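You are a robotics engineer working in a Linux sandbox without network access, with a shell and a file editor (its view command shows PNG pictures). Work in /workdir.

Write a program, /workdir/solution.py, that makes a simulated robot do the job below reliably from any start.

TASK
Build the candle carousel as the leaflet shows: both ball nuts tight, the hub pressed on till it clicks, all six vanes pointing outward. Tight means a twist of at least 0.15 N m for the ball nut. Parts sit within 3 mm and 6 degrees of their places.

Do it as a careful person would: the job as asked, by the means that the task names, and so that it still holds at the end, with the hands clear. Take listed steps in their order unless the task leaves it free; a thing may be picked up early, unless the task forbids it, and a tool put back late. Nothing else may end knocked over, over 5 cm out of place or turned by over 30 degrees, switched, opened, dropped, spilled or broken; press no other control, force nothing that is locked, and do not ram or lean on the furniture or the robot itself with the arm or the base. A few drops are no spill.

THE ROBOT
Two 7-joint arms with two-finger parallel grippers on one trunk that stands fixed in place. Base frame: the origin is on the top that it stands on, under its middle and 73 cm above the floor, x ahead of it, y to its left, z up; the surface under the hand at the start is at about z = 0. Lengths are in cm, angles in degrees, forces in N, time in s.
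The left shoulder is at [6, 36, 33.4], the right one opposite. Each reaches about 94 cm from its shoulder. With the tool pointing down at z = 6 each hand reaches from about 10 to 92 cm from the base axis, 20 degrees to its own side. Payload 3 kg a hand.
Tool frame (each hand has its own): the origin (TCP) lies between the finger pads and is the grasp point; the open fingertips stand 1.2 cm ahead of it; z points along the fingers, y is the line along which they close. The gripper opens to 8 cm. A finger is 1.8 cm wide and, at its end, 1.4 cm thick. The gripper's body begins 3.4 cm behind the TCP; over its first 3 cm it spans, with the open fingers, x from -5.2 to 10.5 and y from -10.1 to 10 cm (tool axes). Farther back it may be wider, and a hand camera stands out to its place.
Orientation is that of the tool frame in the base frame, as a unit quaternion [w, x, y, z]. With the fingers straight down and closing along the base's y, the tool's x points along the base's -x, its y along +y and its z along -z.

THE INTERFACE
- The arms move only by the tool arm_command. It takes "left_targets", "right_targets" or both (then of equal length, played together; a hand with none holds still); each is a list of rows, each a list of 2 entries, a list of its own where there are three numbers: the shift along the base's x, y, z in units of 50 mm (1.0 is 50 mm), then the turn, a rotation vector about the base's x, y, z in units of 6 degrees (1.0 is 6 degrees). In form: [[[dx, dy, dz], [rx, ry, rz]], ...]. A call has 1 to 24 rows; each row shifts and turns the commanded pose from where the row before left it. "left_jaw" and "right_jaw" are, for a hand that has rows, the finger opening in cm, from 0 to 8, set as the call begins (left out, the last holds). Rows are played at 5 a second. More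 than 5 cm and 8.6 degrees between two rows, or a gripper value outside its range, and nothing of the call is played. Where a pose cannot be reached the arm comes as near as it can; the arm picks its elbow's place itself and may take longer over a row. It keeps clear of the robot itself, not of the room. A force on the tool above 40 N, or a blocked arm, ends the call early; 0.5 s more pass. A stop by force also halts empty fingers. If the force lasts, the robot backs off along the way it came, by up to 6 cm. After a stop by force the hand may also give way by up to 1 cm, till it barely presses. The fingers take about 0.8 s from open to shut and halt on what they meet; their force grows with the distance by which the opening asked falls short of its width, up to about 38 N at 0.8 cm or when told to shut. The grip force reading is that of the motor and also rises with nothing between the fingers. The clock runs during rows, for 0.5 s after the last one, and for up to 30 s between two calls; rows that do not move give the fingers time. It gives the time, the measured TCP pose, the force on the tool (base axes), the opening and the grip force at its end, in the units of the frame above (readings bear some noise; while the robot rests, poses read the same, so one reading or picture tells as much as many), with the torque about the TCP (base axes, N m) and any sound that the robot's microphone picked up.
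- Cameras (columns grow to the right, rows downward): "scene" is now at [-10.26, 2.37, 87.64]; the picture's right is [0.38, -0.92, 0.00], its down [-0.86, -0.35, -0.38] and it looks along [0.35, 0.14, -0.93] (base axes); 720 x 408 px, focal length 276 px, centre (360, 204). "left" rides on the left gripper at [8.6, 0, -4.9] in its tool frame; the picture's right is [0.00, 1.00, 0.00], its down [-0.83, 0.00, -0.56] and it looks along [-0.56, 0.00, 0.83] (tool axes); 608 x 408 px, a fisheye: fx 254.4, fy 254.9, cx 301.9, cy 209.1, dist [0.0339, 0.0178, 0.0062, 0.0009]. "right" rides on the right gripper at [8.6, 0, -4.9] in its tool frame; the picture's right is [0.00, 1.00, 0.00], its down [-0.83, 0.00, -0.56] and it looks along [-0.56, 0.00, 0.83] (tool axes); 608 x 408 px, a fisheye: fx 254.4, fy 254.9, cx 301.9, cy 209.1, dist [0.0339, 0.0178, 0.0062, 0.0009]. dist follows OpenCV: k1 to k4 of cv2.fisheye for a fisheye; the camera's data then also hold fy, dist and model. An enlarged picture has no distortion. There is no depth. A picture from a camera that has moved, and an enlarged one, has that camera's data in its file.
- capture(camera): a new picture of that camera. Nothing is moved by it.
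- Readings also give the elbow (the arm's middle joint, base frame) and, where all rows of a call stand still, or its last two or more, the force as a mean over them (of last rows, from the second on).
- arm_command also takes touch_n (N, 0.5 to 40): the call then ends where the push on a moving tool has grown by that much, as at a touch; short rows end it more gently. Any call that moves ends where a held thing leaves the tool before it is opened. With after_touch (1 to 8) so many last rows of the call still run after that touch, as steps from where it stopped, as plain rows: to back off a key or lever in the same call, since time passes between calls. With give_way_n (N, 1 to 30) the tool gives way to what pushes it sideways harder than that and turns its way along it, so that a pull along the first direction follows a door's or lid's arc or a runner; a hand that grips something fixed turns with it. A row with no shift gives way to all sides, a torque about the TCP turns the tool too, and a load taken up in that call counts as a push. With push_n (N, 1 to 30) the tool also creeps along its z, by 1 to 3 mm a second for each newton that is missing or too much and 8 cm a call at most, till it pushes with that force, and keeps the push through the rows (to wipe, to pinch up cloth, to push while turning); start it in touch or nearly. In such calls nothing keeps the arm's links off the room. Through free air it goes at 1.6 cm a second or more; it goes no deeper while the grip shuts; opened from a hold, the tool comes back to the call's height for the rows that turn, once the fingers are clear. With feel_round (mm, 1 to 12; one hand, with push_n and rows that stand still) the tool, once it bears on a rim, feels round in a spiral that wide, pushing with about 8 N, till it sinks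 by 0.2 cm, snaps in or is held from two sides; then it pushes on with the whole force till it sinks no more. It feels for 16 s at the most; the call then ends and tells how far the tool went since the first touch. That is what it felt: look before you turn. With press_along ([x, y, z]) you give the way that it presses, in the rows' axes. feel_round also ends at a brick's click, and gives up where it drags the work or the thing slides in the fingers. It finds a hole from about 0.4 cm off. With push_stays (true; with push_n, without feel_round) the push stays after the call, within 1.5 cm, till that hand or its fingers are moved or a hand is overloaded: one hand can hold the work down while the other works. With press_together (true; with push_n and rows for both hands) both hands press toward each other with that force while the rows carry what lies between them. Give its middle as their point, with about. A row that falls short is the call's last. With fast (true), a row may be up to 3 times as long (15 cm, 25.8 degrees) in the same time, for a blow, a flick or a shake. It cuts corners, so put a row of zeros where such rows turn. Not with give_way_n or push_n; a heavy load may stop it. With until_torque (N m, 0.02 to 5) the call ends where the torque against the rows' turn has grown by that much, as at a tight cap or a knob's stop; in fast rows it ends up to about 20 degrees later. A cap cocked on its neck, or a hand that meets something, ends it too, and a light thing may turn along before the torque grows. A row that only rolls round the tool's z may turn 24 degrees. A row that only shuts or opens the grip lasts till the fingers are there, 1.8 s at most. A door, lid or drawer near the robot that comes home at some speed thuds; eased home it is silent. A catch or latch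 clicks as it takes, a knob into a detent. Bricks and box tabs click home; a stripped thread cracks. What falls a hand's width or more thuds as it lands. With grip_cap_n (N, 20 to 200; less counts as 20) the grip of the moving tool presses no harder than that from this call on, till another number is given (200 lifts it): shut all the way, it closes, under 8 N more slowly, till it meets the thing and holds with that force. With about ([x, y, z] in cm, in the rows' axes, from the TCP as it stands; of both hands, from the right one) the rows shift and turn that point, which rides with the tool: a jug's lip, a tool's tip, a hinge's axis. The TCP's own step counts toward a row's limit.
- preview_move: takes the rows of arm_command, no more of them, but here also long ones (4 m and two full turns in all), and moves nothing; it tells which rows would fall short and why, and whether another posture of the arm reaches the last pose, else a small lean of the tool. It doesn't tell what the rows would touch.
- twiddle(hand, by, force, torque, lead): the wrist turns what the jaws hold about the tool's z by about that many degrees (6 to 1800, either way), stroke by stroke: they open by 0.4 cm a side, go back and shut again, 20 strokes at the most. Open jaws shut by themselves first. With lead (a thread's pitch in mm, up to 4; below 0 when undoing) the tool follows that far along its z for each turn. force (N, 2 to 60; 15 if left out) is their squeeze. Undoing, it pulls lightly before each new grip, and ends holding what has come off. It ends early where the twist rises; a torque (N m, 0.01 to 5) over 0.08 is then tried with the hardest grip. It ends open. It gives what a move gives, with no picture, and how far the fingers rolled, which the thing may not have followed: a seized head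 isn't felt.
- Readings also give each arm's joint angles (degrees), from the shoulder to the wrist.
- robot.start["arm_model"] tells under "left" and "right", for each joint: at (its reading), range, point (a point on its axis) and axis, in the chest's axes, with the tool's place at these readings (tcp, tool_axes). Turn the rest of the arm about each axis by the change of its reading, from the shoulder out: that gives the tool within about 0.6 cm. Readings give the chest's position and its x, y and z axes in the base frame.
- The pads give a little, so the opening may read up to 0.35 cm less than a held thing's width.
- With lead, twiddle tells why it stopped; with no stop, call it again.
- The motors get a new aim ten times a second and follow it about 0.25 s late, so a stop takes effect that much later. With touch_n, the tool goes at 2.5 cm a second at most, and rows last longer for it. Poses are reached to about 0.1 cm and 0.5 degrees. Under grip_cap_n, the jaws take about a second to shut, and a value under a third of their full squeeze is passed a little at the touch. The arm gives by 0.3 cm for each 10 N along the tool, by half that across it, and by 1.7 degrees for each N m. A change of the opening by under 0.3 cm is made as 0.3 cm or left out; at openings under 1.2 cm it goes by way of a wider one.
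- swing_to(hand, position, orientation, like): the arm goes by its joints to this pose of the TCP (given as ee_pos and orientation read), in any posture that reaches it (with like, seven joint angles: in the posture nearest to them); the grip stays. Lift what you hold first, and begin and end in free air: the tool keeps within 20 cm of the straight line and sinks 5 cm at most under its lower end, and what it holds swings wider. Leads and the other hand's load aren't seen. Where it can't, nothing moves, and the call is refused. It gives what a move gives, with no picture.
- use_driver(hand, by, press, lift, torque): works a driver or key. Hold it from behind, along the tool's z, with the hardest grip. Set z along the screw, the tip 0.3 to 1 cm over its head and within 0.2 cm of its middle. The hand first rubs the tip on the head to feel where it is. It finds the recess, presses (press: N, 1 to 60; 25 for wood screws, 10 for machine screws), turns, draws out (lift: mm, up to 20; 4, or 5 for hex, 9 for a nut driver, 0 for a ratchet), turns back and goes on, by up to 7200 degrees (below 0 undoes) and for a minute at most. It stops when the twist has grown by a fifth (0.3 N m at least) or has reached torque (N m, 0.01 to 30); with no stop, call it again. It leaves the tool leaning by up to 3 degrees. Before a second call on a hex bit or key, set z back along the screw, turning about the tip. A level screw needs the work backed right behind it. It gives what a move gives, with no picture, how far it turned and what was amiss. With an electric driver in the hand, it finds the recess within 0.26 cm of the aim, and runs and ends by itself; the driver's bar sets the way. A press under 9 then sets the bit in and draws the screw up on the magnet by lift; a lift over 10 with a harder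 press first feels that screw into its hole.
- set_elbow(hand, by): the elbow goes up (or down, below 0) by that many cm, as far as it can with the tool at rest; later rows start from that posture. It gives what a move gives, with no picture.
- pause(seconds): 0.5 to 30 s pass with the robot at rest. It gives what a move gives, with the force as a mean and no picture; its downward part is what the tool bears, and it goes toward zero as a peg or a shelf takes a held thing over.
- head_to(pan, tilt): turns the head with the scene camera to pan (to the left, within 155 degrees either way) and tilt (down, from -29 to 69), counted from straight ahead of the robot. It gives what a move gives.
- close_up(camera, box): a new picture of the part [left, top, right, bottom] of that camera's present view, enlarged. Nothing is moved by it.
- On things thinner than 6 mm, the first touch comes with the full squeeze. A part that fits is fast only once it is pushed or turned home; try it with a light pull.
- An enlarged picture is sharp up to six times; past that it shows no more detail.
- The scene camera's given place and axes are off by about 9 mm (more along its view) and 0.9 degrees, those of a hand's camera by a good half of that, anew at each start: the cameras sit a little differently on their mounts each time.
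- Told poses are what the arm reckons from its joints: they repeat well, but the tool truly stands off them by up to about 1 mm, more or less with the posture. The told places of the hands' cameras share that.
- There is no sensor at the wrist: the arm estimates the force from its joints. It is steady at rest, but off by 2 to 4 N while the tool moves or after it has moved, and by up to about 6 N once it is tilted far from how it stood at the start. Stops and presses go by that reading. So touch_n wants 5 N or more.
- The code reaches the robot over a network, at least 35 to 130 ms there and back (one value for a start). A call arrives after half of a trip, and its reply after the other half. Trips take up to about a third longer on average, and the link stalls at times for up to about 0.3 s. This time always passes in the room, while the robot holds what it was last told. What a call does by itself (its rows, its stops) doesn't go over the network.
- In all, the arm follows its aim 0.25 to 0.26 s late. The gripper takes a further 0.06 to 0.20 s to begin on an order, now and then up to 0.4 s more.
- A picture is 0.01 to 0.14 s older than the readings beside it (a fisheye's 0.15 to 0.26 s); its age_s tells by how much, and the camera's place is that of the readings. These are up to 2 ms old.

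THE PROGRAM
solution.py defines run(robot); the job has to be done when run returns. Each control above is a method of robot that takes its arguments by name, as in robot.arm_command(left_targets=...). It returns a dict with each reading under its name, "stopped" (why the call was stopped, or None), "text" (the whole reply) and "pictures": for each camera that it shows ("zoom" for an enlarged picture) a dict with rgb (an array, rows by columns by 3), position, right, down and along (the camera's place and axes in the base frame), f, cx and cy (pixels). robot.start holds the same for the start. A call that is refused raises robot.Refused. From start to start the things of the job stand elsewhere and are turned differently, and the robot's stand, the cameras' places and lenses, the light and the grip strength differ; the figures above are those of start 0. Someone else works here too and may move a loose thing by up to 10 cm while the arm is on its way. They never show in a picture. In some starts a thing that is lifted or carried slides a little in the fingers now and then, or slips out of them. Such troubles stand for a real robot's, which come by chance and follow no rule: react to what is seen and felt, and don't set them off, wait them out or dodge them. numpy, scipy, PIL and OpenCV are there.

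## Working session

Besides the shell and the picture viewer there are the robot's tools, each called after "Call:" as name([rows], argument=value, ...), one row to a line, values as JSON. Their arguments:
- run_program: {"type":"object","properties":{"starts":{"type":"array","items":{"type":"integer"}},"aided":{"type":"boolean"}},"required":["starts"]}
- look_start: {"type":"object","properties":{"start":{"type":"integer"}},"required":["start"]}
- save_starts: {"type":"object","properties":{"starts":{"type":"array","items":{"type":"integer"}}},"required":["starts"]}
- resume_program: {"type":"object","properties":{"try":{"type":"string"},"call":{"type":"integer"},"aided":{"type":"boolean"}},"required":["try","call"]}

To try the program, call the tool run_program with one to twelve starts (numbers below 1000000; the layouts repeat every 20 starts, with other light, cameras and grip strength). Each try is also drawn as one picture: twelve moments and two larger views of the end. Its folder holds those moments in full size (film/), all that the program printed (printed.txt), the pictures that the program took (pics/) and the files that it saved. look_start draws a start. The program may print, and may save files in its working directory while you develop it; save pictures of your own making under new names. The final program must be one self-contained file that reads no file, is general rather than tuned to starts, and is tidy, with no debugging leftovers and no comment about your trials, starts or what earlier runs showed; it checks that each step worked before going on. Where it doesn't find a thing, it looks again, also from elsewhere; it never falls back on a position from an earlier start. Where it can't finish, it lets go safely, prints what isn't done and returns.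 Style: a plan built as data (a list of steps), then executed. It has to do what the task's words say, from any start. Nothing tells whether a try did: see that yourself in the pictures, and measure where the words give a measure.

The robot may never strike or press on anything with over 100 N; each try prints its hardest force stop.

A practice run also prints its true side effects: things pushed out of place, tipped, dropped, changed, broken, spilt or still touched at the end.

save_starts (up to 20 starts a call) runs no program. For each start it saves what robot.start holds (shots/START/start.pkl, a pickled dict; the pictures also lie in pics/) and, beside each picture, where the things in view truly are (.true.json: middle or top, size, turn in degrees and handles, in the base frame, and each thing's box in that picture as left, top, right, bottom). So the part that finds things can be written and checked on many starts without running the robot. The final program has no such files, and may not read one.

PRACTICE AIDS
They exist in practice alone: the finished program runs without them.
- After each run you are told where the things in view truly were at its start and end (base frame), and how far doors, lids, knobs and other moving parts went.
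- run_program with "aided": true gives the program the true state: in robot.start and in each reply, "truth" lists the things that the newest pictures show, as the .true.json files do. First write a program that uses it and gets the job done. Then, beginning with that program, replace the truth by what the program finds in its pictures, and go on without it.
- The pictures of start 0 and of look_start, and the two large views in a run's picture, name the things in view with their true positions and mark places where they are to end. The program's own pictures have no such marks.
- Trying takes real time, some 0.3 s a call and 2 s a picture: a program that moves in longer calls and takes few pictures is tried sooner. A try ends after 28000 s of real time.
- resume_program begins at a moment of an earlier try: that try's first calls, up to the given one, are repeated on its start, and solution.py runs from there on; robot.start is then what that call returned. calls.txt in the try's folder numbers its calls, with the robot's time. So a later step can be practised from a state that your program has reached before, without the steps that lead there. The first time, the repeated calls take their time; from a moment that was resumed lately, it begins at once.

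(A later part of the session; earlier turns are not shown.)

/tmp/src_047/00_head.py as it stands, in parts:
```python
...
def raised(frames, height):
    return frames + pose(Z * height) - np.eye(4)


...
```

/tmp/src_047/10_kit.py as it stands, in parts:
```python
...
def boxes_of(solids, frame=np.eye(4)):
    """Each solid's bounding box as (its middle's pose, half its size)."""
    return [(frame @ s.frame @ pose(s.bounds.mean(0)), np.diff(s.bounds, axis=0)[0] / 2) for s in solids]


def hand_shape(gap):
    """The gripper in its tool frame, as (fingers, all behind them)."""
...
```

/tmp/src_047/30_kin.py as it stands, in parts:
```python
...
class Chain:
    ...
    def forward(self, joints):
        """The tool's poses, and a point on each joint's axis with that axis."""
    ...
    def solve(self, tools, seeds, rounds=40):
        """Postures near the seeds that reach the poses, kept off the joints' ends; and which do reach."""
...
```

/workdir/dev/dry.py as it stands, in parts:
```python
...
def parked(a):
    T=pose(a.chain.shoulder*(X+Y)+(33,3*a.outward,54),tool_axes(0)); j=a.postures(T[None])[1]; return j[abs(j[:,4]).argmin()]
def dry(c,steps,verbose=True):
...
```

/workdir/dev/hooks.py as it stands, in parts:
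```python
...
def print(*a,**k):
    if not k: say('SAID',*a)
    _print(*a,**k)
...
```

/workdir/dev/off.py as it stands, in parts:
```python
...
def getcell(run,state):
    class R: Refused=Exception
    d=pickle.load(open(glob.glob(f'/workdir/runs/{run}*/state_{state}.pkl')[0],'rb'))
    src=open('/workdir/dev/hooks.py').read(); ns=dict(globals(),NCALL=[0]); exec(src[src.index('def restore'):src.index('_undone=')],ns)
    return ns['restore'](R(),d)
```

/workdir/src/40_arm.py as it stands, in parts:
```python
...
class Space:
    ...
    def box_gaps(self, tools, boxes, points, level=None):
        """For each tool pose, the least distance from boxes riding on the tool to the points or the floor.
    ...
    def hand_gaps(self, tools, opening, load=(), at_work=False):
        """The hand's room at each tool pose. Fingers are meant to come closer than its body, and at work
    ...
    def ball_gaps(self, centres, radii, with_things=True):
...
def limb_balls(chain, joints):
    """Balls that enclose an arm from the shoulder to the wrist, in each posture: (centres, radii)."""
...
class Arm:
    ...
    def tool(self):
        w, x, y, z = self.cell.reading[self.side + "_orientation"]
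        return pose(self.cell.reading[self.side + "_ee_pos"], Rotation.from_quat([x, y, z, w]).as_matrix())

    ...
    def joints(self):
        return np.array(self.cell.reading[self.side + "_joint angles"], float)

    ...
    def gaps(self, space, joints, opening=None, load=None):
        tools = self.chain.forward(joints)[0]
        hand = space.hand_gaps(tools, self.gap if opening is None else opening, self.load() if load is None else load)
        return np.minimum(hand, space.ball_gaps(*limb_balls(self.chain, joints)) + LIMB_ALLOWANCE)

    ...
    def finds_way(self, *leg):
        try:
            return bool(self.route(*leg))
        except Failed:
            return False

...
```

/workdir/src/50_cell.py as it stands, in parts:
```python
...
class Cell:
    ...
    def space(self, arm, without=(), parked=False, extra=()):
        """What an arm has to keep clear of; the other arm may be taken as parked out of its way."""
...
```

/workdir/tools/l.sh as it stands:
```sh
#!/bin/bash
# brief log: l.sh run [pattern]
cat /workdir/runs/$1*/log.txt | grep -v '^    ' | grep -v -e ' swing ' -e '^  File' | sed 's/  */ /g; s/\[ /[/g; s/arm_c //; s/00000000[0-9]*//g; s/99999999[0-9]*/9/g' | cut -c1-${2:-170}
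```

```bash
cd /workdir && tools/l.sh 050_start68 170 | sed -n '/^STATE 5/,$p' | grep -v -E "^WAY none|move_ex" | head -150
```

```text
STATE 5 call 209 real 705
WAY tree [39.12 -12.67 0.34] right tilt -55 yaws 15 19 cost 2.26 0.69 1.36 [28. 32. 2. 115. 11. 88. 8.] [48. 69. 5. 48. 23. 110. 31.] cpu 3.21
 #210 r 2 {'right_jaw': 3.9} t 333.0 [34.34 18.01 21.01] F [-0.4 0. 1.4] g 3.85 
 fit tree [46] m 0.56 [38.98 -12.78 0.39] d [-0.14 -0.11 0.05] [-0. 0. -0.] lean 0.01
 #216 r 1 t 338.0 [39.25 -12.65 9.47] F [2.8 2. -0.4] g 3.85 
 #217 r 15 {'touch_n': 8} t 341.5 [39.2 -12.69 3.23] F [0.9 1. 0.8] g 3.85 
 fit tree [47, 46] m 0.64 [38.99 -12.78 0.54] d [0.01 -0.01 0.15] [0. -0.1 0. ] lean 0.12
 #219 r 2 {'right_jaw': 0.0} t 343.3 [39.2 -12.69 3.23] F [0.9 1. 0.5] g 2.38 
 #220 r 8 t 345.4 [39.24 -12.71 9.55] F [0.3 1.9 -1.1] g 2.38 
 fit tree [48] m 0.67 [39.04 -12.84 6.88] d [0.03 -0.07 0.01] [0.3 -0.2 -0. ] lean 0.25
 fit tree [48] m 0.44 [39.32 -12.74 7.27] d [0.31 0.03 0.4 ] [1.6 -7.1 0. ] lean 7.12
 #227 r 5 t 354.4 [39.92 18.03 8.38] F [1.3 3.7 0.9] g 2.38 
 fit tree [49] m 0.64 [39.74 17.88 5.72] d [0. -0.01 0.01] [-0.1 -0. -0. ] lean 0.25
 fit tree [49] m 0.65 [39.74 17.87 5.76] d [0.01 -0.01 0.05] [-0.1 -0.3 -0. ] lean 0.42
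 fit ? [49] m 0.83 [34.4 17.97 0.02] d [-0.05 -0. 0.02] [0.1 -0. -0. ] lean 0.06
 fit foot [49] m 0.82 [34.42 17.96 -0. ] d [0.02 -0. -0.02] [-0. -0.1 0. ] lean 0.11
 fit ? [49] m 0.91 [34.46 17.98 0.57] d [0.04 0.01 0.02] [0. -0.4 0.7] lean 0.52
 #229 r 3 {'touch_n': 10} t 357.3 [37.55 18.47 7.9 ] F [1.4 2. -1.8] g 2.38 
 #230 r 4 {'touch_n': 10} t 358.6 [37.41 18.45 6.87] F [2.7 3.2 0.5] g 2.38 
 fit tree [50] m 0.68 [37.24 18.3 4.21] d [-0.01 0.01 0. ] [0.1 0.2 0. ] lean 0.52
 fit tree [50] m 0.69 [37.24 18.31 4.21] d [-0.02 0.01 0.01] [0.1 0.3 0. ] lean 0.43
 fit ? [50, 49] m 0.92 [34.44 17.98 0.55] d [-0.02 0.01 -0.03] [0. 0.2 -0.1] lean 0.31
 #232 r 3 t 360.3 [37.52 18.38 6.7 ] F [0.9 -0.9 1. ] g 2.38 
 #233 r 3 t 361.4 [37.48 18.37 6.58] F [0.1 3.1 -1. ] g 2.38 
 #234 r 3 t 362.6 [37.49 18.37 6.6 ] F [0.1 3.1 -1. ] g 2.38 
 #235 r 3 t 363.7 [37.4 18.35 6.61] F [1. 0.2 -0.5] g 2.38 
 #236 r 8 {'touch_n': 7} t 365.9 [37.47 18.36 5.81] F [-0.8 1. 1.8] g 2.38 
 #237 r 6 {'touch_n': 10} t 367.6 [37.54 18.34 5.36] F [1.7 1.5 2.3] g 2.38 
 #238 r 2 {'right_jaw': 3.3} t 368.8 [37.55 18.34 5.26] F [0.2 2. 0.9] g 3.28 
 #239 r 7 t 370.8 [37.49 18.34 11.7 ] F [1. -0.3 -0.1] g 3.28 
 fit tree [51] m 0.6 [37.3 18.22 2.65] d [0.01 0.01 -0.06] [0. 0.1 0. ] lean 0.19
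 fit tree [51] m 0.6 [37.3 18.22 2.65] d [0.01 0.02 -0.86] [0. 0.2 0. ] lean 0.18
STATE 6 call 240 real 774
WAY tree [39.18 -18.29 0.35] right tilt -55 yaws 30 -175 cost 2.23 0.51 1.44 [30. 29. -1. 119. -1. 86. -1.] [84. 32. -9. 120. -85. 47. -36.] cpu 6.05
 #241 r 2 {'right_jaw': 3.9} t 378.2 [37.49 18.34 11.69] F [1.1 0. 0.1] g 3.89 
 fit tree [52] m 0.57 [39.02 -18.38 0.38] d [-0.16 -0.09 0.03] [0. 0. 0.] lean 0.02
 #248 r 1 t 385.8 [39.21 -18.22 9.45] F [3.1 2.2 -1.4] g 3.89 
 #249 r 15 {'touch_n': 8} t 389.3 [39.22 -18.23 3.23] F [1.7 1.9 1.4] g 3.89 
 fit tree [53, 52] m 0.67 [39.01 -18.4 0.55] d [-0.01 -0.01 0.16] [0.1 -0.1 0. ] lean 0.15
 #251 r 3 t 390.7 [39.24 -18.32 3.24] F [0.4 1.4 -0.7] g 3.89 
 #252 r 2 {'right_jaw': 0.0} t 392.0 [39.24 -18.3 3.25] F [0.3 2. 0.6] g 2.38 
 #253 r 8 t 394.2 [39.2 -18.35 9.57] F [0.4 2.7 -1.4] g 2.38 
 fit tree [54] m 0.65 [39.03 -18.54 6.88] d [0.04 -0.06 0.01] [0.4 -0.1 0. ] lean 0.55
 fit tree [54] m 0.44 [39.17 -18.35 7.7 ] d [0.19 0.12 0.84] [2.8 -4.5 -0. ] lean 5.41
 #259 r 5 t 406.5 [28.8 17.72 8.38] F [4.2 -1.4 -1.5] g 2.38 
 fit tree [55] m 0.32 [29.38 17.88 5.69] d [0.32 0.07 0. ] [-0.2 0.1 -0. ] lean 0.62
 fit tree [55] m 0.31 [29.1 17.78 5.5 ] d [0.03 -0.03 -0.19] [-0.4 7.1 0. ] lean 7.0
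 fit ? [55] m 0.8 [34.45 18.09 0.01] d [0.03 0.13 0.01] [-0.1 0. 0. ] lean 0.15
 fit foot [55] m 0.85 [34.42 18.07 -0.03] d [-0.03 -0.02 -0.04] [-0. 0.2 0.1] lean 0.23
 fit ? [55] m 0.9 [34.41 18.09 0.54] d [-0.02 0.02 0.02] [-0.1 0.2 -0.1] lean 0.47
 #261 r 3 {'touch_n': 10} t 409.1 [31.06 17.71 7.88] F [0.2 -0.9 -3.6] g 2.38 
 #262 r 4 {'touch_n': 10} t 410.4 [30.95 17.68 6.9 ] F [1.2 1.2 -2.7] g 2.38 
 fit tree [56] m 0.24 [31.53 17.83 4.21] d [0.01 -0.03 -0. ] [-0.3 0.3 0. ] lean 0.55
 fit tree [56] m 0.26 [31.42 17.81 4.17] d [-0.11 -0.05 -0.05] [-0.3 3.6 0. ] lean 3.71
SAID the tree does not sit in the fingers as it should; trying again
TROUBLE the tree does not sit in the fingers as it should
STATE r1 call 263 real 845
 #266 r 1 t 413.0 [30.96 17.64 8.89] F [2.9 0.2 -3.7] g 2.38 
 #268 r 7 t 415.0 [30.95 17.6 21.96] F [2.9 1.3 -4.9] g 2.38 
 fit ? [57, 58] m 0.87 [34.44 17.99 0.03] d [0.02 -0.08 0.06] [0. -0. -0.1] lean 0.19
 fit beam [57, 58] m 0.6 [43.04 40.49 -0.1 ] d [0.08 0.06 0. ] [0. -0. -0.] lean 4.14
 fit vane [57] m 0.86 [29.64 39.88 0.5 ] d [0.03 -0.03 0.01] [0. 0. -0.] lean 0.19
 fit vane [57, 58] m 0.87 [24.44 39.87 0.48] d [0.01 -0.02 0.01] [0. 0. 0.] lean 0.16
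 fit vane [57] m 0.79 [34.87 39.92 0.48] d [0.06 -0.01 0. ] [0. -0. 0.] lean 0.13
 fit pillar [58, 57] m 0.8 [29.84 -0.45 -0.03] d [0.01 -0.03 -0.04] [-0. -0. 0.] lean 0.08
 #281 r 5 t 439.2 [29.29 19.37 8.4 ] F [3.7 -1.3 -2.6] g 2.38 
 fit tree [59] m 0.34 [29.86 19.55 5.71] d [-0. -0. 0.] [-0.1 0.1 0. ] lean 0.41
 fit tree [59] m 0.36 [29.69 19.49 5.79] d [-0.16 -0.05 0.08] [-0.4 4. 0. ] lean 4.23
 fit ? [59] m 0.79 [34.47 18.1 0.01] d [0.03 0.11 0.01] [-0.1 0. 0.1] lean 0.06
 fit foot [59] m 0.81 [34.45 18.09 -0.02] d [-0.03 -0.01 -0.04] [-0. 0.2 0. ] lean 0.19
 fit ? [59] m 0.88 [34.44 18.12 0.54] d [-0. 0.03 0.01] [-0.1 0.2 -0.6] lean 0.37
 #283 r 3 {'touch_n': 10} t 442.1 [30.95 17.77 8. ] F [2. -0.2 -1. ] g 2.38 
 #284 r 5 {'touch_n': 10} t 443.6 [31.03 17.7 6.78] F [3.7 0.3 -1.8] g 2.38 
 fit tree [60] m 0.23 [31.6 17.84 4.09] d [-0. -0.03 0. ] [-0.2 0.3 0. ] lean 0.76
 fit tree [60] m 0.28 [31.5 17.83 3.93] d [-0.1 -0.05 -0.16] [-0.2 3.6 -0. ] lean 3.87
SAID the tree does not sit in the fingers as it should; trying again
TROUBLE the tree does not sit in the fingers as it should
STATE r2 call 285 real 922
 #288 r 1 t 446.2 [31.03 17.71 8.87] F [2.6 -0.7 -5.1] g 2.38 
 #290 r 7 t 448.2 [31.04 17.67 21.98] F [3.6 1. -3.2] g 2.38 
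 fit ? [61, 62] m 0.87 [34.42 17.98 0.04] d [-0.03 -0.11 0.06] [0. -0.1 -0.2] lean 0.14
 fit beam [61, 62] m 0.61 [43. 40.46 -0.1 ] d [0.03 0.03 0.01] [0. -0. -0.] lean 4.14
 fit vane [61] m 0.87 [29.6 39.87 0.49] d [-0. -0.04 0.01] [0. 0. 0.] lean 0.19
 fit vane [61, 62] m 0.87 [24.44 39.84 0.49] d [0.01 -0.04 0.02] [-0. 0. -0.] lean 0.16
 fit vane [61] m 0.79 [34.84 39.88 0.48] d [0.04 -0.05 0. ] [0. -0. -0.] lean 0.14
 fit pillar [62, 61] m 0.78 [29.81 -0.44 0.01] d [-0.02 -0.02 0.01] [-0. -0. 0.] lean 0.08
 #303 r 5 t 472.8 [29.22 19.36 8.4 ] F [1.9 0.9 -2. ] g 2.38 
 fit tree [63] m 0.31 [29.78 19.53 5.71] d [-0.01 -0. 0. ] [-0. 0. 0.] lean 0.32
 fit tree [63] m 0.34 [29.62 19.48 5.87] d [-0.17 -0.05 0.16] [-0.2 3.8 -0. ] lean 4.0
 fit ? [63] m 0.78 [34.45 18.09 0.02] d [0.03 0.11 0.02] [-0.1 0.1 0.1] lean 0.09
 fit foot [63] m 0.82 [34.42 18.08 -0.01] d [-0.04 -0.01 -0.04] [-0.1 0.2 0. ] lean 0.22
 fit ? [63] m 0.87 [34.42 18.11 0.54] d [-0. 0.03 0.01] [-0.1 0.1 0. ] lean 0.37
 #305 r 3 {'touch_n': 10} t 475.7 [31.05 17.76 7.92] F [3. -0.4 -4.7] g 2.38 
 #306 r 5 {'touch_n': 10} t 477.3 [30.98 17.77 6.94] F [3.2 1.8 -1.6] g 2.38 
 fit tree [64] m 0.24 [31.53 17.93 4.25] d [-0. -0.03 -0. ] [-0.2 0.4 0. ] lean 0.85
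 fit tree [64] m 0.26 [31.42 17.91 4.16] d [-0.11 -0.05 -0.09] [-0.3 3.5 0. ] lean 3.92
SAID the tree does not sit in the fingers as it should; trying again
TROUBLE the tree does not sit in the fingers as it should
STATE r3 call 307 real 1001
 #310 r 2 t 480.1 [31. 17.73 8.89] F [3.1 1.5 -3.9] g 2.38 
 #312 r 7 t 482.1 [31.02 17.7 21.99] F [3.8 0. -3.8] g 2.38 
 fit ? [65, 66] m 0.87 [34.41 17.98 0.07] d [-0.01 -0.1 0.08] [0. -0.1 -0.2] lean 0.18
 fit beam [65, 66] m 0.55 [43.02 40.46 -0.11] d [0.05 0.03 -0. ] [0. -0. -0.] lean 4.14
 fit vane [65] m 0.88 [29.59 39.85 0.49] d [-0.02 -0.05 0. ] [-0. 0. -0.] lean 0.19
 fit vane [65, 66] m 0.87 [24.43 39.83 0.5 ] d [-0. -0.05 0.03] [-0. 0. 0.] lean 0.16
 fit vane [65] m 0.83 [34.84 39.87 0.48] d [0.04 -0.06 0. ] [0. -0. 0.] lean 0.13
 fit pillar [66, 65] m 0.8 [29.81 -0.43 0.02] d [-0.02 -0.01 0.01] [-0.1 0. -0. ] lean 0.09
 #325 r 5 t 506.2 [29.17 19.4 8.51] F [2.4 -0.3 -3.7] g 2.38 
 fit tree [67] m 0.31 [29.9 19.54 5.82] d [0.17 -0.04 0. ] [0. 0.1 -0. ] lean 0.57
 fit tree [67] m 0.39 [29.79 19.55 5.59] d [0.07 -0.03 -0.23] [-0. 3.2 0. ] lean 3.67
 fit ? [67] m 0.79 [34.43 18.09 0.03] d [0.02 0.11 0.03] [-0.1 0. 0.2] lean 0.08
 fit foot [67] m 0.83 [34.4 18.08 0. ] d [-0.03 -0.01 -0.03] [-0.1 0.2 0. ] lean 0.21
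 fit ? [67] m 0.85 [34.4 18.11 0.56] d [-0. 0.03 0. ] [-0.1 0.1 0. ] lean 0.34
 #327 r 3 {'touch_n': 10} t 509.0 [30.84 17.79 7.89] F [2.1 2. -3.2] g 2.38 
 #328 r 4 {'touch_n': 10} t 510.4 [30.83 17.75 6.87] F [3. 0.2 -2.1] g 2.38 
 fit tree [68] m 0.3 [31.59 17.86 4.19] d [0.01 -0.02 -0. ] [0. 0.4 -0. ] lean 0.59
 fit tree [68] m 0.29 [31.55 17.87 3.75] d [-0.03 -0.01 -0.44] [-0.2 2.8 -0. ] lean 2.82
 fit ? [68, 67] m 0.87 [34.42 18.1 0.53] d [0.02 -0.01 -0.03] [-0. 0. 0.1] lean 0.4
 #330 r 3 t 512.1 [30.83 17.75 6.64] F [3. 1.1 -3.5] g 2.38 
 #331 r 3 t 513.3 [30.84 17.8 6.64] F [3.6 0.8 -3.9] g 2.38 
 #332 r 9 {'touch_n': 7} t 515.6 [30.86 17.8 5.84] F [2.8 0. -2.7] g 2.38 
 #333 r 6 {'touch_n': 10} t 517.5 [30.78 17.84 5.7 ] F [0.9 0.7 -0.7] g 2.38 in row 6 (right hand): the force on the tool changed by as much as was a 
 #334 r 3 {'push_n': 8, 'feel_round': 2, 'press_along': [0, 0, -1]} t 534.7 [30.74 17.84 5.49] F [-0.7 -0.2 3.8] g 2.38 
 #335 r 3 {'touch_n': 10} t 536.2 [30.71 17.82 5.47] F [1.1 1.9 -2. ] g 2.38 in row 3 (right hand): the force on the tool changed by as much as was a 
 #336 r 2 {'right_jaw': 3.3} t 537.3 [30.85 17.76 5.51] F [2. -0.4 -1.8] g 3.35 
 #337 r 7 t 539.3 [30.86 17.76 11.93] F [2.1 1.9 -2. ] g 3.35 
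 fit tree [69] m 0.26 [31.31 17.89 2.69] d [-0.26 -0.01 -0. ] [-0.1 -0.1 0. ] lean 0.48
 fit tree [69] m 0.35 [31.06 17.86 3.62] d [-0.51 -0.04 0.12] [0.4 5.6 -0. ] lean 5.87
SAID the tree has not stayed in its seat; trying again
TROUBLE the tree has not stayed in its seat
STATE r4 call 338 real 1127
 #340 r 2 {'right_jaw': 3.9} t 542.3 [30.87 17.76 11.93] F [2.1 1.9 -2. ] g 3.85 
 fit tree [70] m 0.24 [31.31 17.88 2.71] d [-0.25 -0.02 0.02] [-0.3 0.1 0. ] lean 0.72
 fit tree [70] m 0.32 [31.11 17.82 3.46] d [-0.46 -0.08 -0.03] [-0.4 5.1 -0. ] lean 5.45
 #343 r 6 t 544.4 [30.88 17.75 22.02] F [0.8 1.5 -5.1] g 3.85 
 fit ? [71, 72] m 0.87 [34.75 17.89 0.07] d [0.35 -0.19 0.06] [-0. -0.1 -0.2] lean 0.17
 fit vane [71] m 0.89 [29.61 39.87 0.49] d [0.01 -0.03 0. ] [-0. -0. 0.] lean 0.17
 fit vane [71] m 0.86 [24.41 39.86 0.48] d [-0.02 -0.02 0.01] [0. 0. 0.] lean 0.15
 fit vane [71, 72] m 0.74 [34.82 39.91 0.52] d [0.02 -0.02 0.05] [-0. -0. 0.] lean 0.11
 fit pillar [72, 71] m 0.78 [29.81 -0.4 0.03] d [-0.02 0.02 0.03] [0. -0. 0.] lean 0.04
 found []
 fit ? [71, 72] m 0.87 [34.74 17.89 0.1 ] d [-0.01 -0.01 0.03] [-0. -0. 0.] lean 0.15
 fit vane [71] m 0.89 [29.61 39.87 0.49] d [0.01 -0.03 0. ] [-0. -0. 0.] lean 0.17
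 fit vane [71] m 0.86 [24.41 39.86 0.48] d [-0.02 -0.02 0.01] [0. 0. 0.] lean 0.15
 fit vane [71, 72] m 0.74 [34.82 39.91 0.52] d [0.02 -0.02 0.05] [-0. -0. 0.] lean 0.11
 fit pillar [72, 71, 73] m 0.8 [29.77 -0.39 0.04] d [-0.06 0.04 0.04] [0. 0. -0.] lean 0.01
 found []
 fit ? [71, 72, 74] m 0.87 [34.72 17.87 0.09] d [-0.02 -0.01 -0.01] [0. -0. -0.] lean 0.13
 fit vane [71] m 0.89 [29.61 39.87 0.49] d [0.01 -0.03 0. ] [-0. -0. 0.] lean 0.17
 fit vane [71] m 0.86 [24.41 39.86 0.48] d [-0.02 -0.02 0.01] [0. 0. 0.] lean 0.15
```

```bash
cd /workdir && cat tools/ov.py; python3 tools/ov.py 050_start68 3 420 '[54,55,56,59,68,69]'
```

```text
# overlay fits: ov.py run cols width [view ids]
exec(open('/workdir/dev/off.py').read())
run=sorted(glob.glob('/workdir/runs/'+sys.argv[1]+'*'))[0]; V=views(run.split('/')[-1]); cols=int(sys.argv[2]); w=int(sys.argv[3])
K={k.name:k for k in (*KIT,LEAFLET,RACK_SLOT)}
F=[]
try:
    with open(run+'/fits.pkl','rb') as f:
        while True: F.append(pickle.load(f))
except (EOFError,FileNotFoundError): pass
ids=eval(sys.argv[4]) if len(sys.argv)>4 else sorted({f['ids'][0] for f in F})
ims=[]
for i in ids:
    v=V[i]; img=v.rgb.copy()
    for f in F:
        if f['ids'][0]==i and f['name'] in K: img=draw(v,K[f['name']].shape,f['frame'],img,(255,0,255) if f['match']>0.3 else (255,0,0),1,[Thing(K[n],fr) for n,fr in f['others']])
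        if f['ids'][0]==i and f.get('parts'): img=draw(v,Assembly([Thing(K[n],f['frame']@fr) for n,fr in f['parts']]),f['frame'],img,(0,255,255),1,[Thing(K[n],fr) for n,fr in f['others']])
    ims.append(img)
sheet(ims,'/tmp/a.png',cols,w,[str(i) for i in ids])
```

View /tmp/a.png

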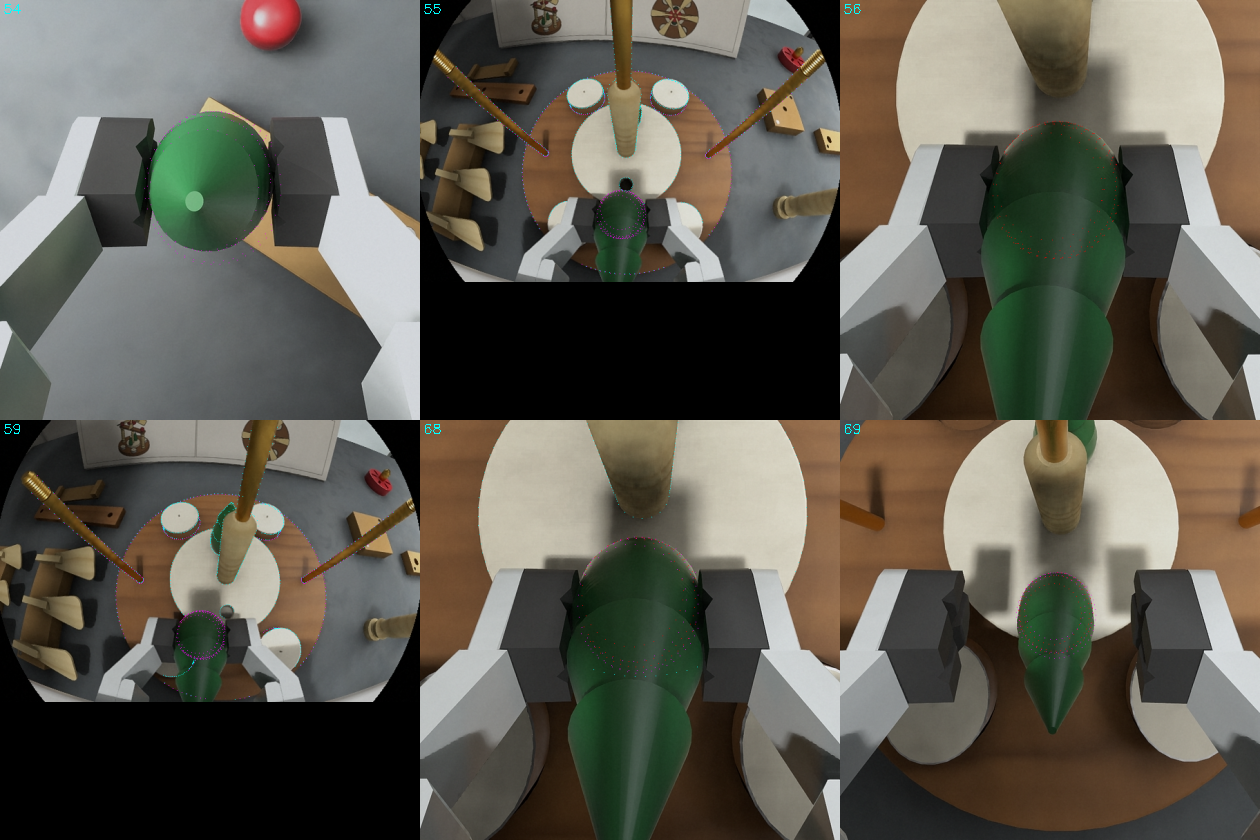

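```bash
cd /workdir && sed -n '/^STATE 6/,/#259/p' runs/050_start68/log.txt | grep -E "swing|REF" | cut -c1-150; for s in 60 66 62; do echo == $s; grep -B7 -A3 -m1 -E "^TROUBLE the (right|left) arm" runs/050_start$s/log.txt | cut -c1-260 | sed 's/  */ /g'; done
```

```text
  #242 swing r 0  t 379.9 [36.47 17.14 36.76] F [ 2.3  2.6 -1.9] g 3.89   
  #243 swing r 0  t 381.8 [39.53  6.86 19.46] F [2.2 1.7 0.1] g 3.89   
  #244 swing r 0  t 383.8 [ 39.4  -18.18   9.44] F [1.5 2.6 1. ] g 3.89   
  #255 swing r 0  t 402.1 [29.65 19.76 38.11] F [ 5.2  0.  -2.5] g 2.38   
  #256 swing r 0  t 403.8 [31.26 17.68  8.34] F [ 3.4 -1.3 -1.4] g 2.38   
== 60
 fit tree [54] m 0.4 [ 39.11 -18.52 6.83] d [ 0.23 -0.2 -0.01] [-4.4 -6.1 -0. ] lean 7.61
 #258 swing r 0 t 350.9 [40.37 -7.04 14.53] F [0.2 0.5 0.4] g 2.38 
 #259 swing r 0 t 352.9 [30.5 19.26 30.73] F [-0.1 -1.2 -1.4] g 2.38 
 REFUSED swing_to it found no way there; nothing moved [ 83. 30. -7. 123. -80. 52. -33.] [74.1, 10.3, 4.9, 117.6, -66.4, 64.0, -59.9]
 REFUSED swing_to it found no way there; nothing moved [ 79. 20. -1. 121. -73. 58. -46.] [74.1, 10.3, 4.9, 117.6, -66.4, 64.0, -59.9]
 #260 preview right hand would fall short: row 1 (row 1: the arm would meet the other arm; short by 8.5 cm and 0.0 degrees; no clear posture reaches the last pose from here; it does with the tool turned by [8.0, -1.0, 12.0] degrees about the base axes)
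SAID the right arm can't get there; trying again
TROUBLE the right arm can't get there
STATE r1 call 260 real 675
 #263 arm_c r 1 t 355.4 [30.5 19.22 32.63] F [-0.1 0.9 -1.3] g 2.38 
 #264 swing r 0 t 357.8 [33.7 12.74 30.96] F [ 0.3 0.2 -2.9] g 2.38 
== 66
 fit tree [54] m 0.69 [ 38.85 -18.36 6.69] d [-0.03 0.01 0.01] [-0. -0.2 -0. ] lean 0.28
 fit tree [54] m 0.69 [ 38.85 -18.35 6.74] d [-0.03 0.01 0.06] [ 0.1 -0.3 0. ] lean 0.38
 #247 swing r 0 t 338.7 [31.29 20.48 28.56] F [-0.7 1. -0.7] g 2.37 
 REFUSED swing_to it found no way there; nothing moved [ 84. 33. -9. 118. -78. 50. -37.] [81.0, 13.5, -3.6, 116.3, -66.6, 59.7, -60.5]
 REFUSED swing_to it found no way there; nothing moved [ 82. 23. -6. 117. -72. 55. -49.] [81.0, 13.5, -3.6, 116.3, -66.6, 59.7, -60.5]
 #248 preview right hand would fall short: row 1 (row 1: the arm would meet the other arm; short by 9.3 cm and 0.0 degrees; no clear posture reaches the last pose from here; it does with the tool turned by [8.0, 0.0, 12.0] degrees about the base axes)
SAID the right arm can't get there; trying again
TROUBLE the right arm can't get there
STATE r1 call 248 real 669
 #251 arm_c r 1 t 341.3 [31.35 20.48 30.54] F [-1.5 0.9 -1.8] g 2.37 
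 #252 swing r 0 t 343.8 [34.95 14.85 30.14] F [-0.7 0.6 1. ] g 2.37 
== 62
 #822 arm_c l 2 {'left_jaw': 0.0} t 1307.5 [34.86 42.94 3.37] F [ 0.5 -0.5 -0.3] g 0.7 
 #823 arm_c l 5 t 1309.2 [34.85 42.95 6.91] F [-0.8 -1.3 -0.8] g 0.7 
 fit vane [137] m 0.59 [34.82 44.08 3.97] d [-0. -0.01 -0. ] [ 0.2 -0.2 0.3] lean 0.52
 fit vane [137] m 0.62 [34.82 44.2 4.1 ] d [-0.01 0.11 0.13] [ 0.9 -0.4 0.4] lean 1.0
 REFUSED swing_to it found no way there; nothing moved [ 25. 6. -23. 145. -98. 4. 36.] [13.8, 20.5, -35.4, 144.5, -147.4, -22.0, 39.8]
 #825 swing l 0 t 1311.3 [45.73 35.02 9.62] F [ 1.4 -1.5 -1.4] g 0.7 
SAID the left arm strays from its way; trying again
TROUBLE the left arm strays from its way
STATE r1 call 825 real 3157
 #828 arm_c l 1 t 1313.8 [45.67 35.01 11.73] F [ 1.4 0.2 -1.9] g 0.7 
 #830 arm_c l 6 t 1315.7 [45.65 34.98 21.94] F [ 1.5 0.6 -1.6] g 0.7 
```

```bash
cd /workdir && for s in 66 67 69; do echo == $s; grep -B9 -A0 -E "^TROUBLE .*(askew|met something)" runs/050_start$s/log.txt | grep -v SAID | cut -c1-160 | sed 's/  */ /g'; done
```

```text
== 66
 #474 arm_c r 3 t 703.1 [32.14 8.94 20.15] F [0.6 0.5 0.5] g 2.74 
 #475 arm_c r 3 t 704.3 [32.14 8.94 20.15] F [0.7 0.5 0.5] g 2.74 
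 #476 arm_c r 3 t 705.5 [32. 9.03 20.12] F [ 0.5 -0.1 0.3] g 2.74 
 #477 arm_c r 8 {'touch_n': 7} t 707.7 [32.17 8.97 19.64] F [0.1 0.7 3.3] g 2.74 
 #478 arm_c r 3 {'push_n': 8, 'feel_round': 3, 'press_along': [0, 0, -1]} t 715.4 [32.16 8.78 15.95] F [-0.2 0.8 0.2] g 2.74 in row 3 (right hand): it sank 
 #479 arm_c r 15 {'touch_n': 7} t 719.0 [32.19 8.8 18.89] F [-1.4 0.9 -2.7] g 2.74 
 fit beam [94] m 0.21 [34.26 16.47 17.35] d [-0.04 -0.05 0. ] [ 0. -0.1 0.2] lean 0.24
 fit beam [94] m 0.51 [34.3 16.49 19.6 ] d [ 0.01 -0.02 2.26] [15.7 -4.6 -0.1] lean 16.39
TROUBLE the beam sits askew in the fingers
--
 fit beam [95] m 0.77 [31.82 19.31 21.75] d [ 0.02 -0.02 1.36] [-9.7 2.7 0.2] lean 10.04
 fit ? [95] m 0.8 [34.29 16.93 -0. ] d [ 0.03 0.11 -0. ] [-0.1 0. -0. ] lean 0.1
 fit foot [95] m 0.74 [34.25 16.93 -0.02] d [-0.03 0. -0.02] [ 0.1 0. -0. ] lean 0.07
 fit ? [95] m 0.84 [34.25 16.94 0.54] d [-0.01 0.01 0.02] [-0.2 0.1 1.8] lean 0.32
 #491 arm_c r 4 {'touch_n': 10} t 735.6 [36.41 24.53 21.53] F [ 0.5 1.9 -2.5] g 2.74 
 #492 arm_c r 5 {'touch_n': 10} t 737.2 [36.3 24.63 20.53] F [ 1. 1.9 -2.1] g 2.74 
 fit beam [96] m 0.52 [34.32 17.03 18.95] d [ 0.07 -0.03 0.01] [-0. 0. 0.5] lean 0.14
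 fit beam [96] m 0.78 [34.22 17.05 20.56] d [-0.03 -0.01 1.62] [-11.3 3.8 -0.1] lean 11.79
TROUBLE the beam sits askew in the fingers
--
WAY ball nut [ 43.83 -17.06 -0.13] right tilt 0.0 yaws 45 74 cost 0.11 0.0 0.0 [ 27. 16. -0. 151. -0. 13. -18.] [ 60. 8. -0. 132. -0. 39. -15.] cpu 0.
 #544 arm_c r 2 {'right_jaw': 3.8} t 810.7 [33.14 12.72 17.33] F [-0.2 1.1 -0.3] g 3.92 
 #545 swing r 0 t 811.9 [33.21 12.71 23.96] F [ 0.1 0. -1.5] g 3.92 
 #546 swing r 0 t 814.8 [42.42 -1.33 13.25] F [0.4 1.6 0.1] g 3.92 
 #547 swing r 0 t 817.6 [ 43.82 -17.12 5.1 ] F [ 0. 0.2 -0.2] g 3.92 
 fit ball nut [106] m 0.9 [ 43.86 -16.9 -0.13] d [ 0.03 0.16 -0. ] [ 0. -0. 0.] lean 0.02
 #551 arm_c r 1 t 819.7 [ 43.85 -16.87 5.1 ] F [ 0.3 0.8 -1. ] g 3.92 
 #552 arm_c r 9 {'touch_n': 8} t 821.7 [ 43.84 -16.9 2.66] F [0.3 0.3 0.3] g 3.92 in row 7 (right hand): the force on the tool changed by as much as was a 
TROUBLE the hand met something on its way to the ball nut
== 67
 #533 arm_c l 5 t 773.8 [ 18.1 -15.21 5.24] F [-1.9 -0.5 -0.9] g 2.38 
 fit ball nut [94] m 0.62 [ 18.09 -15.26 3.43] d [-0.02 -0.06 0. ] [-0.1 -0.2 0. ] lean 0.25
 fit ball nut [94] m 0.64 [ 18.18 -15.24 3.47] d [ 0.07 -0.03 0.04] [ 0. -2.1 -0. ] lean 2.1
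 #535 swing l 0 t 776.2 [33.95 1.32 18.23] F [-0.3 -2.3 0.7] g 2.38 
 #536 swing l 0 t 777.8 [35.47 20.59 24.71] F [ 0. -2.8 2.9] g 2.38 
 #537 swing l 0 t 778.9 [35.49 20.55 18.29] F [ 1.2 -1.8 0.9] g 2.38 
 fit ball nut [95] m 0.4 [35.65 20.81 16.36] d [ 0.14 0.3 -0.06] [0.1 0. 0. ] lean 0.32
 fit ball nut [95] m 0.71 [35.4 20.32 16.14] d [-0.1 -0.19 -0.28] [-15.5 7.2 0. ] lean 16.82
TROUBLE the ball nut sits askew in the fingers
== 69
 #374 arm_c l 1 t 586.4 [43.59 41.22 5.15] F [ 1.3 1.1 -0.1] g 4.26 
 #375 arm_c l 9 {'touch_n': 8} t 588.8 [43.69 41.3 1.89] F [1.5 0.5 2.1] g 4.26 
 fit beam [75, 74] m 0.83 [44.61 37.06 0.68] d [ 0.03 -0.04 0.07] [-0.1 -0.7 0.2] lean 14.72
 #377 arm_c l 3 t 590.2 [43.67 41.21 1.68] F [1. 1.2 1.8] g 4.26 
 #378 arm_c l 2 {'left_jaw': 0.0} t 591.6 [43.67 41.21 1.67] F [0.8 1. 1.7] g 2.78 
 #379 arm_c l 5 t 593.2 [43.63 41.25 5.19] F [ 1.4 -0.1 0.6] g 2.78 
 fit beam [76] m 0.84 [44.6 37.14 4.19] d [ 0.01 0.03 -0.01] [ 0.2 0. -0.2] lean 14.59
 fit beam [76] m 0.83 [44.6 37.12 4.2 ] d [ 0.02 0.02 -0. ] [ 0.2 0.1 -0.2] lean 14.57
TROUBLE the beam sits askew in the fingers
```

```bash
cd /workdir && tools/l.sh 050_start78 200 | sed -n '/^STATE 2/,/^STATE 3/p' | grep -E "WAY|#13[0-9]"; sed -n '/^STATE 2/,/^STATE 3/p' runs/050_start78/log.txt | grep swing | cut -c1-90; cat > /tmp/p17.py <<'E'
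exec(open('/workdir/dev/dry.py').read())
c=getcell('050_start78',3); a=c.left; print(a.joints,a.tool[:3,3],a.gap, c.right.joints,c.right.tool[:3,3])
sp=c.space(a); print('gap here',a.gaps(sp,a.joints[None]), sp.hand_gaps(a.tool[None],a.gap), sp.ball_gaps(*limb_balls(a.chain,a.joints)))
for dz in (2,5,10,15,20,25,30):
    j,ok=a.chain.solve(raised(a.tool,dz)[None],a.joints); print(dz,ok,j.round(),a.gaps(sp,j))
g=parked(a); print(g,a.gaps(sp,g[None]))
t=time.time(); print(a.finds_way(sp,a.joints,g),time.time()-t)
E
python3 /tmp/p17.py
```

```text
WAY tealight [17.87 3.19 0.04] left tilt 0 yaws -45 -30 cost 0.36 0.0 0.29 [70. 8. -0. 164. -0. 8. 25.] [50. 6. 1. 166. 1. 8. 20.] cpu 1.27
 #130 l 3 t 165.8 [27. 9.62 4.42] F [-1.3 -1.2 2. ] g 3.65 
 #131 l 8 {'touch_n': 7} t 168.0 [27.05 9.56 3.59] F [-0.7 -0.2 0.8] g 3.65 
 #132 l 4 {'touch_n': 10} t 169.3 [27.04 9.63 3.45] F [-2.3 2.5 7.3] g 3.65 
 #133 l 2 {'left_jaw': 4.6} t 170.9 [27.04 9.63 3.46] F [-1. 2.2 1.8] g 4.64 
 #134 l 5 t 172.4 [26.99 9.69 6.77] F [-0.2 2.5 1.2] g 4.64 
  #107 swing l 0  t 142.3 [39.47  9.51 32.76] F [0.1 0.4 0.5] g 5.25   
  #108 swing l 0  t 144.8 [17.86  3.18  5.74] F [0.7 0.  1.3] g 5.25   
  #121 swing l 0  t 157.2 [17.76  3.19 12.2 ] F [0.4 0.2 1.1] g 3.65   
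  #122 swing l 0  t 158.4 [27.07  9.58  6.31] F [-0.2 -0.1  0.4] g 3.65   
[ 50.9   4.8   0.6 166.3   0.4   9.2  20.6] [26.99  9.69  6.77] 4.64 [ -0.8 -38.8  -2.8 123.9  -1.6  94.7  -3.2] [ 38.96 -38.98  54.  ]
gap here [1.68] [1.67] [11.35]
2 [ True] [[ 51.  -0.   0. 167.   0.  13.  21.]] [1.68]
5 [ True] [[ 51.  -7.   1. 167.   0.  20.  21.]] [2.3]
10 [ True] [[ 51. -18.   1. 167.   0.  32.  21.]] [2.3]
15 [ True] [[ 51. -27.   1. 165.   1.  43.  21.]] [2.3]
20 [ True] [[ 51. -33.   1. 161.   1.  53.  21.]] [2.3]
25 [ True] [[ 51. -38.   1. 156.   1.  62.  21.]] [2.3]
30 [ True] [[ 51. -40.   1. 150.   0.  70.  21.]] [2.3]
[ -5.2  -38.54  -0.   123.74  -0.01  94.8   -5.19] [2.3]
False 5.631125211715698
```

```bash
cd /workdir && cat > /tmp/p17.py <<'E'
exec(open('/workdir/dev/dry.py').read())
c=getcell('050_start78',3); a=c.left
sp=c.space(a); print(a.chain.low,a.chain.high)
for dz in np.arange(0,7,1.):
    j,ok=a.chain.solve(raised(a.tool,dz)[None],a.joints); T=a.chain.forward(j)[0]; f,b=hand_shape(a.gap)
    print(dz,j.round(),a.gaps(sp,j),sp.box_gaps(T,boxes_of(b[:3]),sp.base),sp.box_gaps(T,boxes_of(b[3:4]),sp.base),sp.box_gaps(T,boxes_of(b),sp.points),sp.box_gaps(T,boxes_of(f),sp.points))
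g=parked(a)
for dz in (6.5,13,20,26,32):
    j=np.clip(a.chain.solve(raised(a.tool,dz)[None],a.joints,12)[0][0],a.chain.low+6,a.chain.high-6)
    path=a.joints+np.linspace(0,1,9)[:,None]*(j-a.joints); print(dz,a.gaps(sp,path), a.gaps(sp,j+np.linspace(0,1,9)[:,None]*(g-j)))
E
python3 /tmp/p17.py
```

```text
[-164.  -99. -164.    6. -164.  -33. -209.] [164.  99. 164. 174. 164. 179. 119.]
0.0 [[ 51.   5.   0. 166.   0.   9.  21.]] [1.67] [3.] [3.] [1.67] [2.66]
1.0 [[ 51.   2.   0. 167.   0.  11.  21.]] [1.67] [3.] [3.] [1.67] [3.]
2.0 [[ 51.  -0.   0. 167.   0.  13.  21.]] [1.68] [3.] [3.] [1.68] [3.]
3.0 [[ 51.  -3.   0. 167.   0.  16.  21.]] [1.68] [3.] [3.] [1.68] [3.]
4.0 [[ 51.  -5.   1. 167.   0.  18.  21.]] [1.82] [3.] [3.] [1.82] [3.]
5.0 [[ 51.  -7.   1. 167.   0.  20.  21.]] [2.3] [3.] [3.] [2.35] [3.]
6.0 [[ 51. -10.   1. 168.   0.  22.  21.]] [2.3] [3.] [3.] [3.] [3.]
6.5 [1.68 1.6  1.54 1.5  1.49 1.7  2.18 2.3  2.3 ] [2.3 2.3 2.3 2.3 2.3 2.3 2.3 2.3 2.3]
13 [1.68 1.35 1.11 1.75 2.3  2.3  2.3  2.3  2.3 ] [2.3 2.3 2.3 2.3 2.3 2.3 2.3 2.3 2.3]
20 [1.68 0.93 1.34 2.3  2.3  2.3  2.3  2.3  2.3 ] [2.3 2.3 2.3 2.3 2.3 2.3 2.3 2.3 2.3]
26 [1.68 0.46 2.3  2.3  2.3  2.3  2.3  2.3  2.3 ] [2.3 2.3 2.3 2.3 2.3 2.3 2.3 2.3 2.3]
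32 [ 1.68 -0.04  2.3   2.3   2.3   2.3   2.3   2.3   2.3 ] [2.3 2.3 2.3 2.3 2.3 2.3 2.3 2.3 2.3]
```

```bash
cd /workdir && cat > /tmp/p18.py <<'E'
import re,glob,sys,collections
tot=collections.Counter()
for run in sys.argv[1:]:
  for d in sorted(glob.glob('/workdir/runs/%s_start*'%run)):
    L=open(d+'/log.txt').read().split('\n'); out=[]; g=None
    for i,l in enumerate(L):
        if 'left the tool' in l or 'slipped out' in l and l.startswith('TROUBLE'): out.append('DROP:'+re.sub(' +',' ',l)[:70])
        m=re.match(r'  fit (.*?) \[(\d+)\] m ([\d.]+) \[(.*?)\] d \[(.*?)\] \[(.*?)\] lean ([\d.]+)',l); n=re.match(r'  fit (.*?) \[(\d+)\] m ([\d.]+) \[(.*?)\] d \[(.*?)\] \[(.*?)\] lean ([\d.]+)',L[i+1]) if i+1<len(L) else None
        if m and n and m[1]==n[1] and m[2]==n[2] and m[1] not in('?','foot'):
            prev=[x for x in L[max(0,i-12):i] if x.startswith('  #')]
            gm=re.search(r' g ([\d.]+)',prev[-1]) if prev else None
            j=[x for x in L[:i] if '_jaw' in x]
            if not j or "jaw': 0.0" not in j[-1]: continue
            tot[m[1]]+=1
            if float(n[3])>float(m[3])+0.1 or float(m[3])<0.42:
                out.append('%s v%s %s>%s d[%s] r[%s]'%(m[1],m[2],m[3],n[3],re.sub(' +',' ',n[5]),re.sub(' +',' ',n[6])))
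    if out: print(d[-11:],' | '.join(out)[:600])
print(tot)
E
python3 /tmp/p18.py 046 047 050
```

```text
046_start20 tealight v39 0.81>0.93 d[0.09 0.01 0.12] r[-0. -1.8 0. ] | tealight v40 0.54>0.87 d[-0.11 -0.01 -0.27] r[-0.1 1.9 0. ] | beam v85 0.31>0.84 d[-0. -0.07 -0.4 ] r[-4.4 0.3 -0.2] | vane v155 0.52>0.76 d[-0.11 0.01 -0.08] r[ 0.2 3.3 -0.1]
046_start21 DROP: #283 arm_c r 23 {'touch_n': 10} t 540.8 [34.04 0.08 13.72] F [1. 1.8 
046_start22 ball nut v99 0.2>0.7 d[-0.03 0.03 -0.42] r[-0.3 1.1 0. ] | vane v120 0.6>0.71 d[0.06 0.04 0.07] r[ 0.7 -0.6 -0.7] | vane v153 0.42>0.7 d[-0.03 -0.03 -0.15] r[-2.7 1.7 -0.1]
046_start24 beam v88 0.1>0.59 d[ 0.24 -0.02 2.1 ] r[ 8.1 23.6 1.3]
046_start26 DROP: #212 swing r 0 t 313.2 [40.91 7.08 28.87] F [ 0.2 -0.1 0.1] g 0.0 (ri | DROP:TROUBLE the right arm was stopped (right hand): the held thing left th
046_start27 ball nut v89 0.3>0.41 d[-0.01 0.05 0.16] r[ 0.4 0. -0. ] | ball nut v97 0.23>0.62 d[-0.09 -0.06 0.29] r[ 0.5 -0.5 0. ] | ball nut v105 0.21>0.6 d[-0.02 -0.08 0.18] r[-1.1 0.5 0. ] | ball nut v113 0.24>0.61 d[ 0.01 -0.03 0.2 ] r[1.1 0.8 0. ] | ball nut v121 0.27>0.67 d[-0.03 -0.04 0.27] r[-0.5 0.8 0. ]
046_start28 vane v142 0.6>0.78 d[-0.07 -0.21 0.26] r[-5.1 1.7 0.1] | vane v152 0.29>0.83 d[-0.32 -0.06 1.05] r[-3.7 12.8 -0.3]
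046_start29 vane v158 0.17>0.68 d[-0.33 -0.32 0.85] r[-8.2 8.4 0.1]
046_start32 tealight v30 0.61>0.77 d[-0.04 -0.02 -0.04] r[ 1.6 0.7 -0. ]
046_start33 ball nut v78 0.53>0.65 d[ 0. -0.05 0.01] r[-3.4 0.3 0. ] | vane v110 0.39>0.41 d[-0.05 0.01 0.02] r[ 0.2 0.2 -0.4]
047_start34 beam v79 0.02>0.92 d[-0.05 -0.07 1.64] r[17.3 -0.8 0.4] | beam v80 0.21>0.0 d[0. 0. 0.] r[ 0. -0. -0.] | beam v83 0.32>0.55 d[-0. -0.31 0.83] r[11.9 -0.6 0.9]
047_start35 tealight v28 0.71>0.84 d[ 0.03 0.03 -0.02] r[ 0.1 -0.7 0. ] | tealight v34 0.77>0.94 d[ 0.12 -0.03 -0.15] r[-0.5 -0.6 -0. ]
047_start36 vane v117 0.33>0.8 d[-0.07 0.17 -0.09] r[ 3.4 1.6 -0.2] | vane v123 0.69>0.79 d[ 0.15 0.02 -0. ] r[ 0.2 -2.5 0.4] | vane v147 0.54>0.8 d[ 0.2 -0.38 0.11] r[-4.5 -1.9 -0.1]
047_start37 tealight v18 0.68>0.82 d[-0. 0.07 0.05] r[ 1. 1. -0.]
047_start41 vane v118 0.41>0.46 d[-0.17 0.02 0.07] r[-0.3 0.6 -0.5]
047_start47 beam v77 0.12>0.94 d[-0.01 -0.18 1.42] r[15.2 -0.4 -0. ] | beam v78 0.28>0.55 d[-0.01 -0.06 1.02] r[11.8 -0.2 0.3]
047_start50 vane v123 0.55>0.7 d[0.01 0.04 0.04] r[ 0.5 -0.1 -0.5]
050_start60 tree v62 0.27>0.5 d[ 0.08 -0.07 -0.49] r[-0.2 -2.8 0. ]
050_start63 DROP: #515 arm_c r 2 {'right_jaw': 0.0} t 844.1 [30.62 -3.15 15.6 ] F [ 0.6 | ball nut v125 0.48>0.68 d[ 0.3 -0.26 -0.34] r[-8.2 -8.9 -0. ]
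050_start66 beam v94 0.21>0.51 d[ 0.01 -0.02 2.26] r[15.7 -4.6 -0.1] | beam v96 0.52>0.78 d[-0.03 -0.01 1.62] r[-11.3 3.8 -0.1] | beam v100 0.6>0.9 d[-0.01 -0.05 -0.35] r[-3.7 1.2 -0.3] | vane v142 0.66>0.77 d[ 0.07 -0.03 -0.07] r[-0.8 -2.1 0. ]
050_start67 tealight v24 0.45>0.62 d[ 0.05 -0. -0.1 ] r[ 0.3 -0.1 0. ] | ball nut v95 0.4>0.71 d[-0.1 -0.19 -0.28] r[-15.5 7.2 0. ] | ball nut v97 0.52>0.64 d[-0.01 -0.09 -0.03] r[-5. -0.4 0. ] | vane v136 0.41>0.31 d[0.2 0.12 0.02] r[ 3.4 -5.5 -0.6]
050_start68 tree v55 0.32>0.31 d[ 0.03 -0.03 -0.19] r[-0.4 7.1 0. ] | tree v56 0.24>0.26 d[-0.11 -0.05 -0.05] r[-0.3 3.6 0. ] | tree v59 0.34>0.36 d[-0.16 -0.05 0.08] r[-0.4 4. 0. ] | tree v60 0.23>0.28 d[-0.1 -0.05 -0.16] r[-0.2 3.6 -0. ] | tree v63 0.31>0.34 d[-0.17 -0.05 0.16] r[-0.2 3.8 -0. ] | tree v64 0.24>0.26 d[-0.11 -0.05 -0.09] r[-0.3 3.5 0. ] | tree v67 0.31>0.39 d[ 0.07 -0.03 -0.23] r[-0. 3.2 0. ] | tree v68 0.3>0.29 d[-0.03 -0.01 -0.44] r[-0.2 2.8 -0. ]
050_start72 vane v147 0.37>0.36 d[ 0.31 -0.05 0.02] r[-0.7 -4. -0.4]
050_start75 tealight v25 0.23>0.8 d[ 0.05 0.01 -0.48] r[-0.3 -1.2 -0. ] | vane v106 0.53>0.75 d[ 0.1 0.1 -0.06] r[ 3.3 -3.3 -0.1]
Counter({'vane': 570, 'tealight': 426, 'pillar': 208, 'ball nut': 205, 'tree': 199, 'beam': 194, 'turntable': 113, 'hub': 83})
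```

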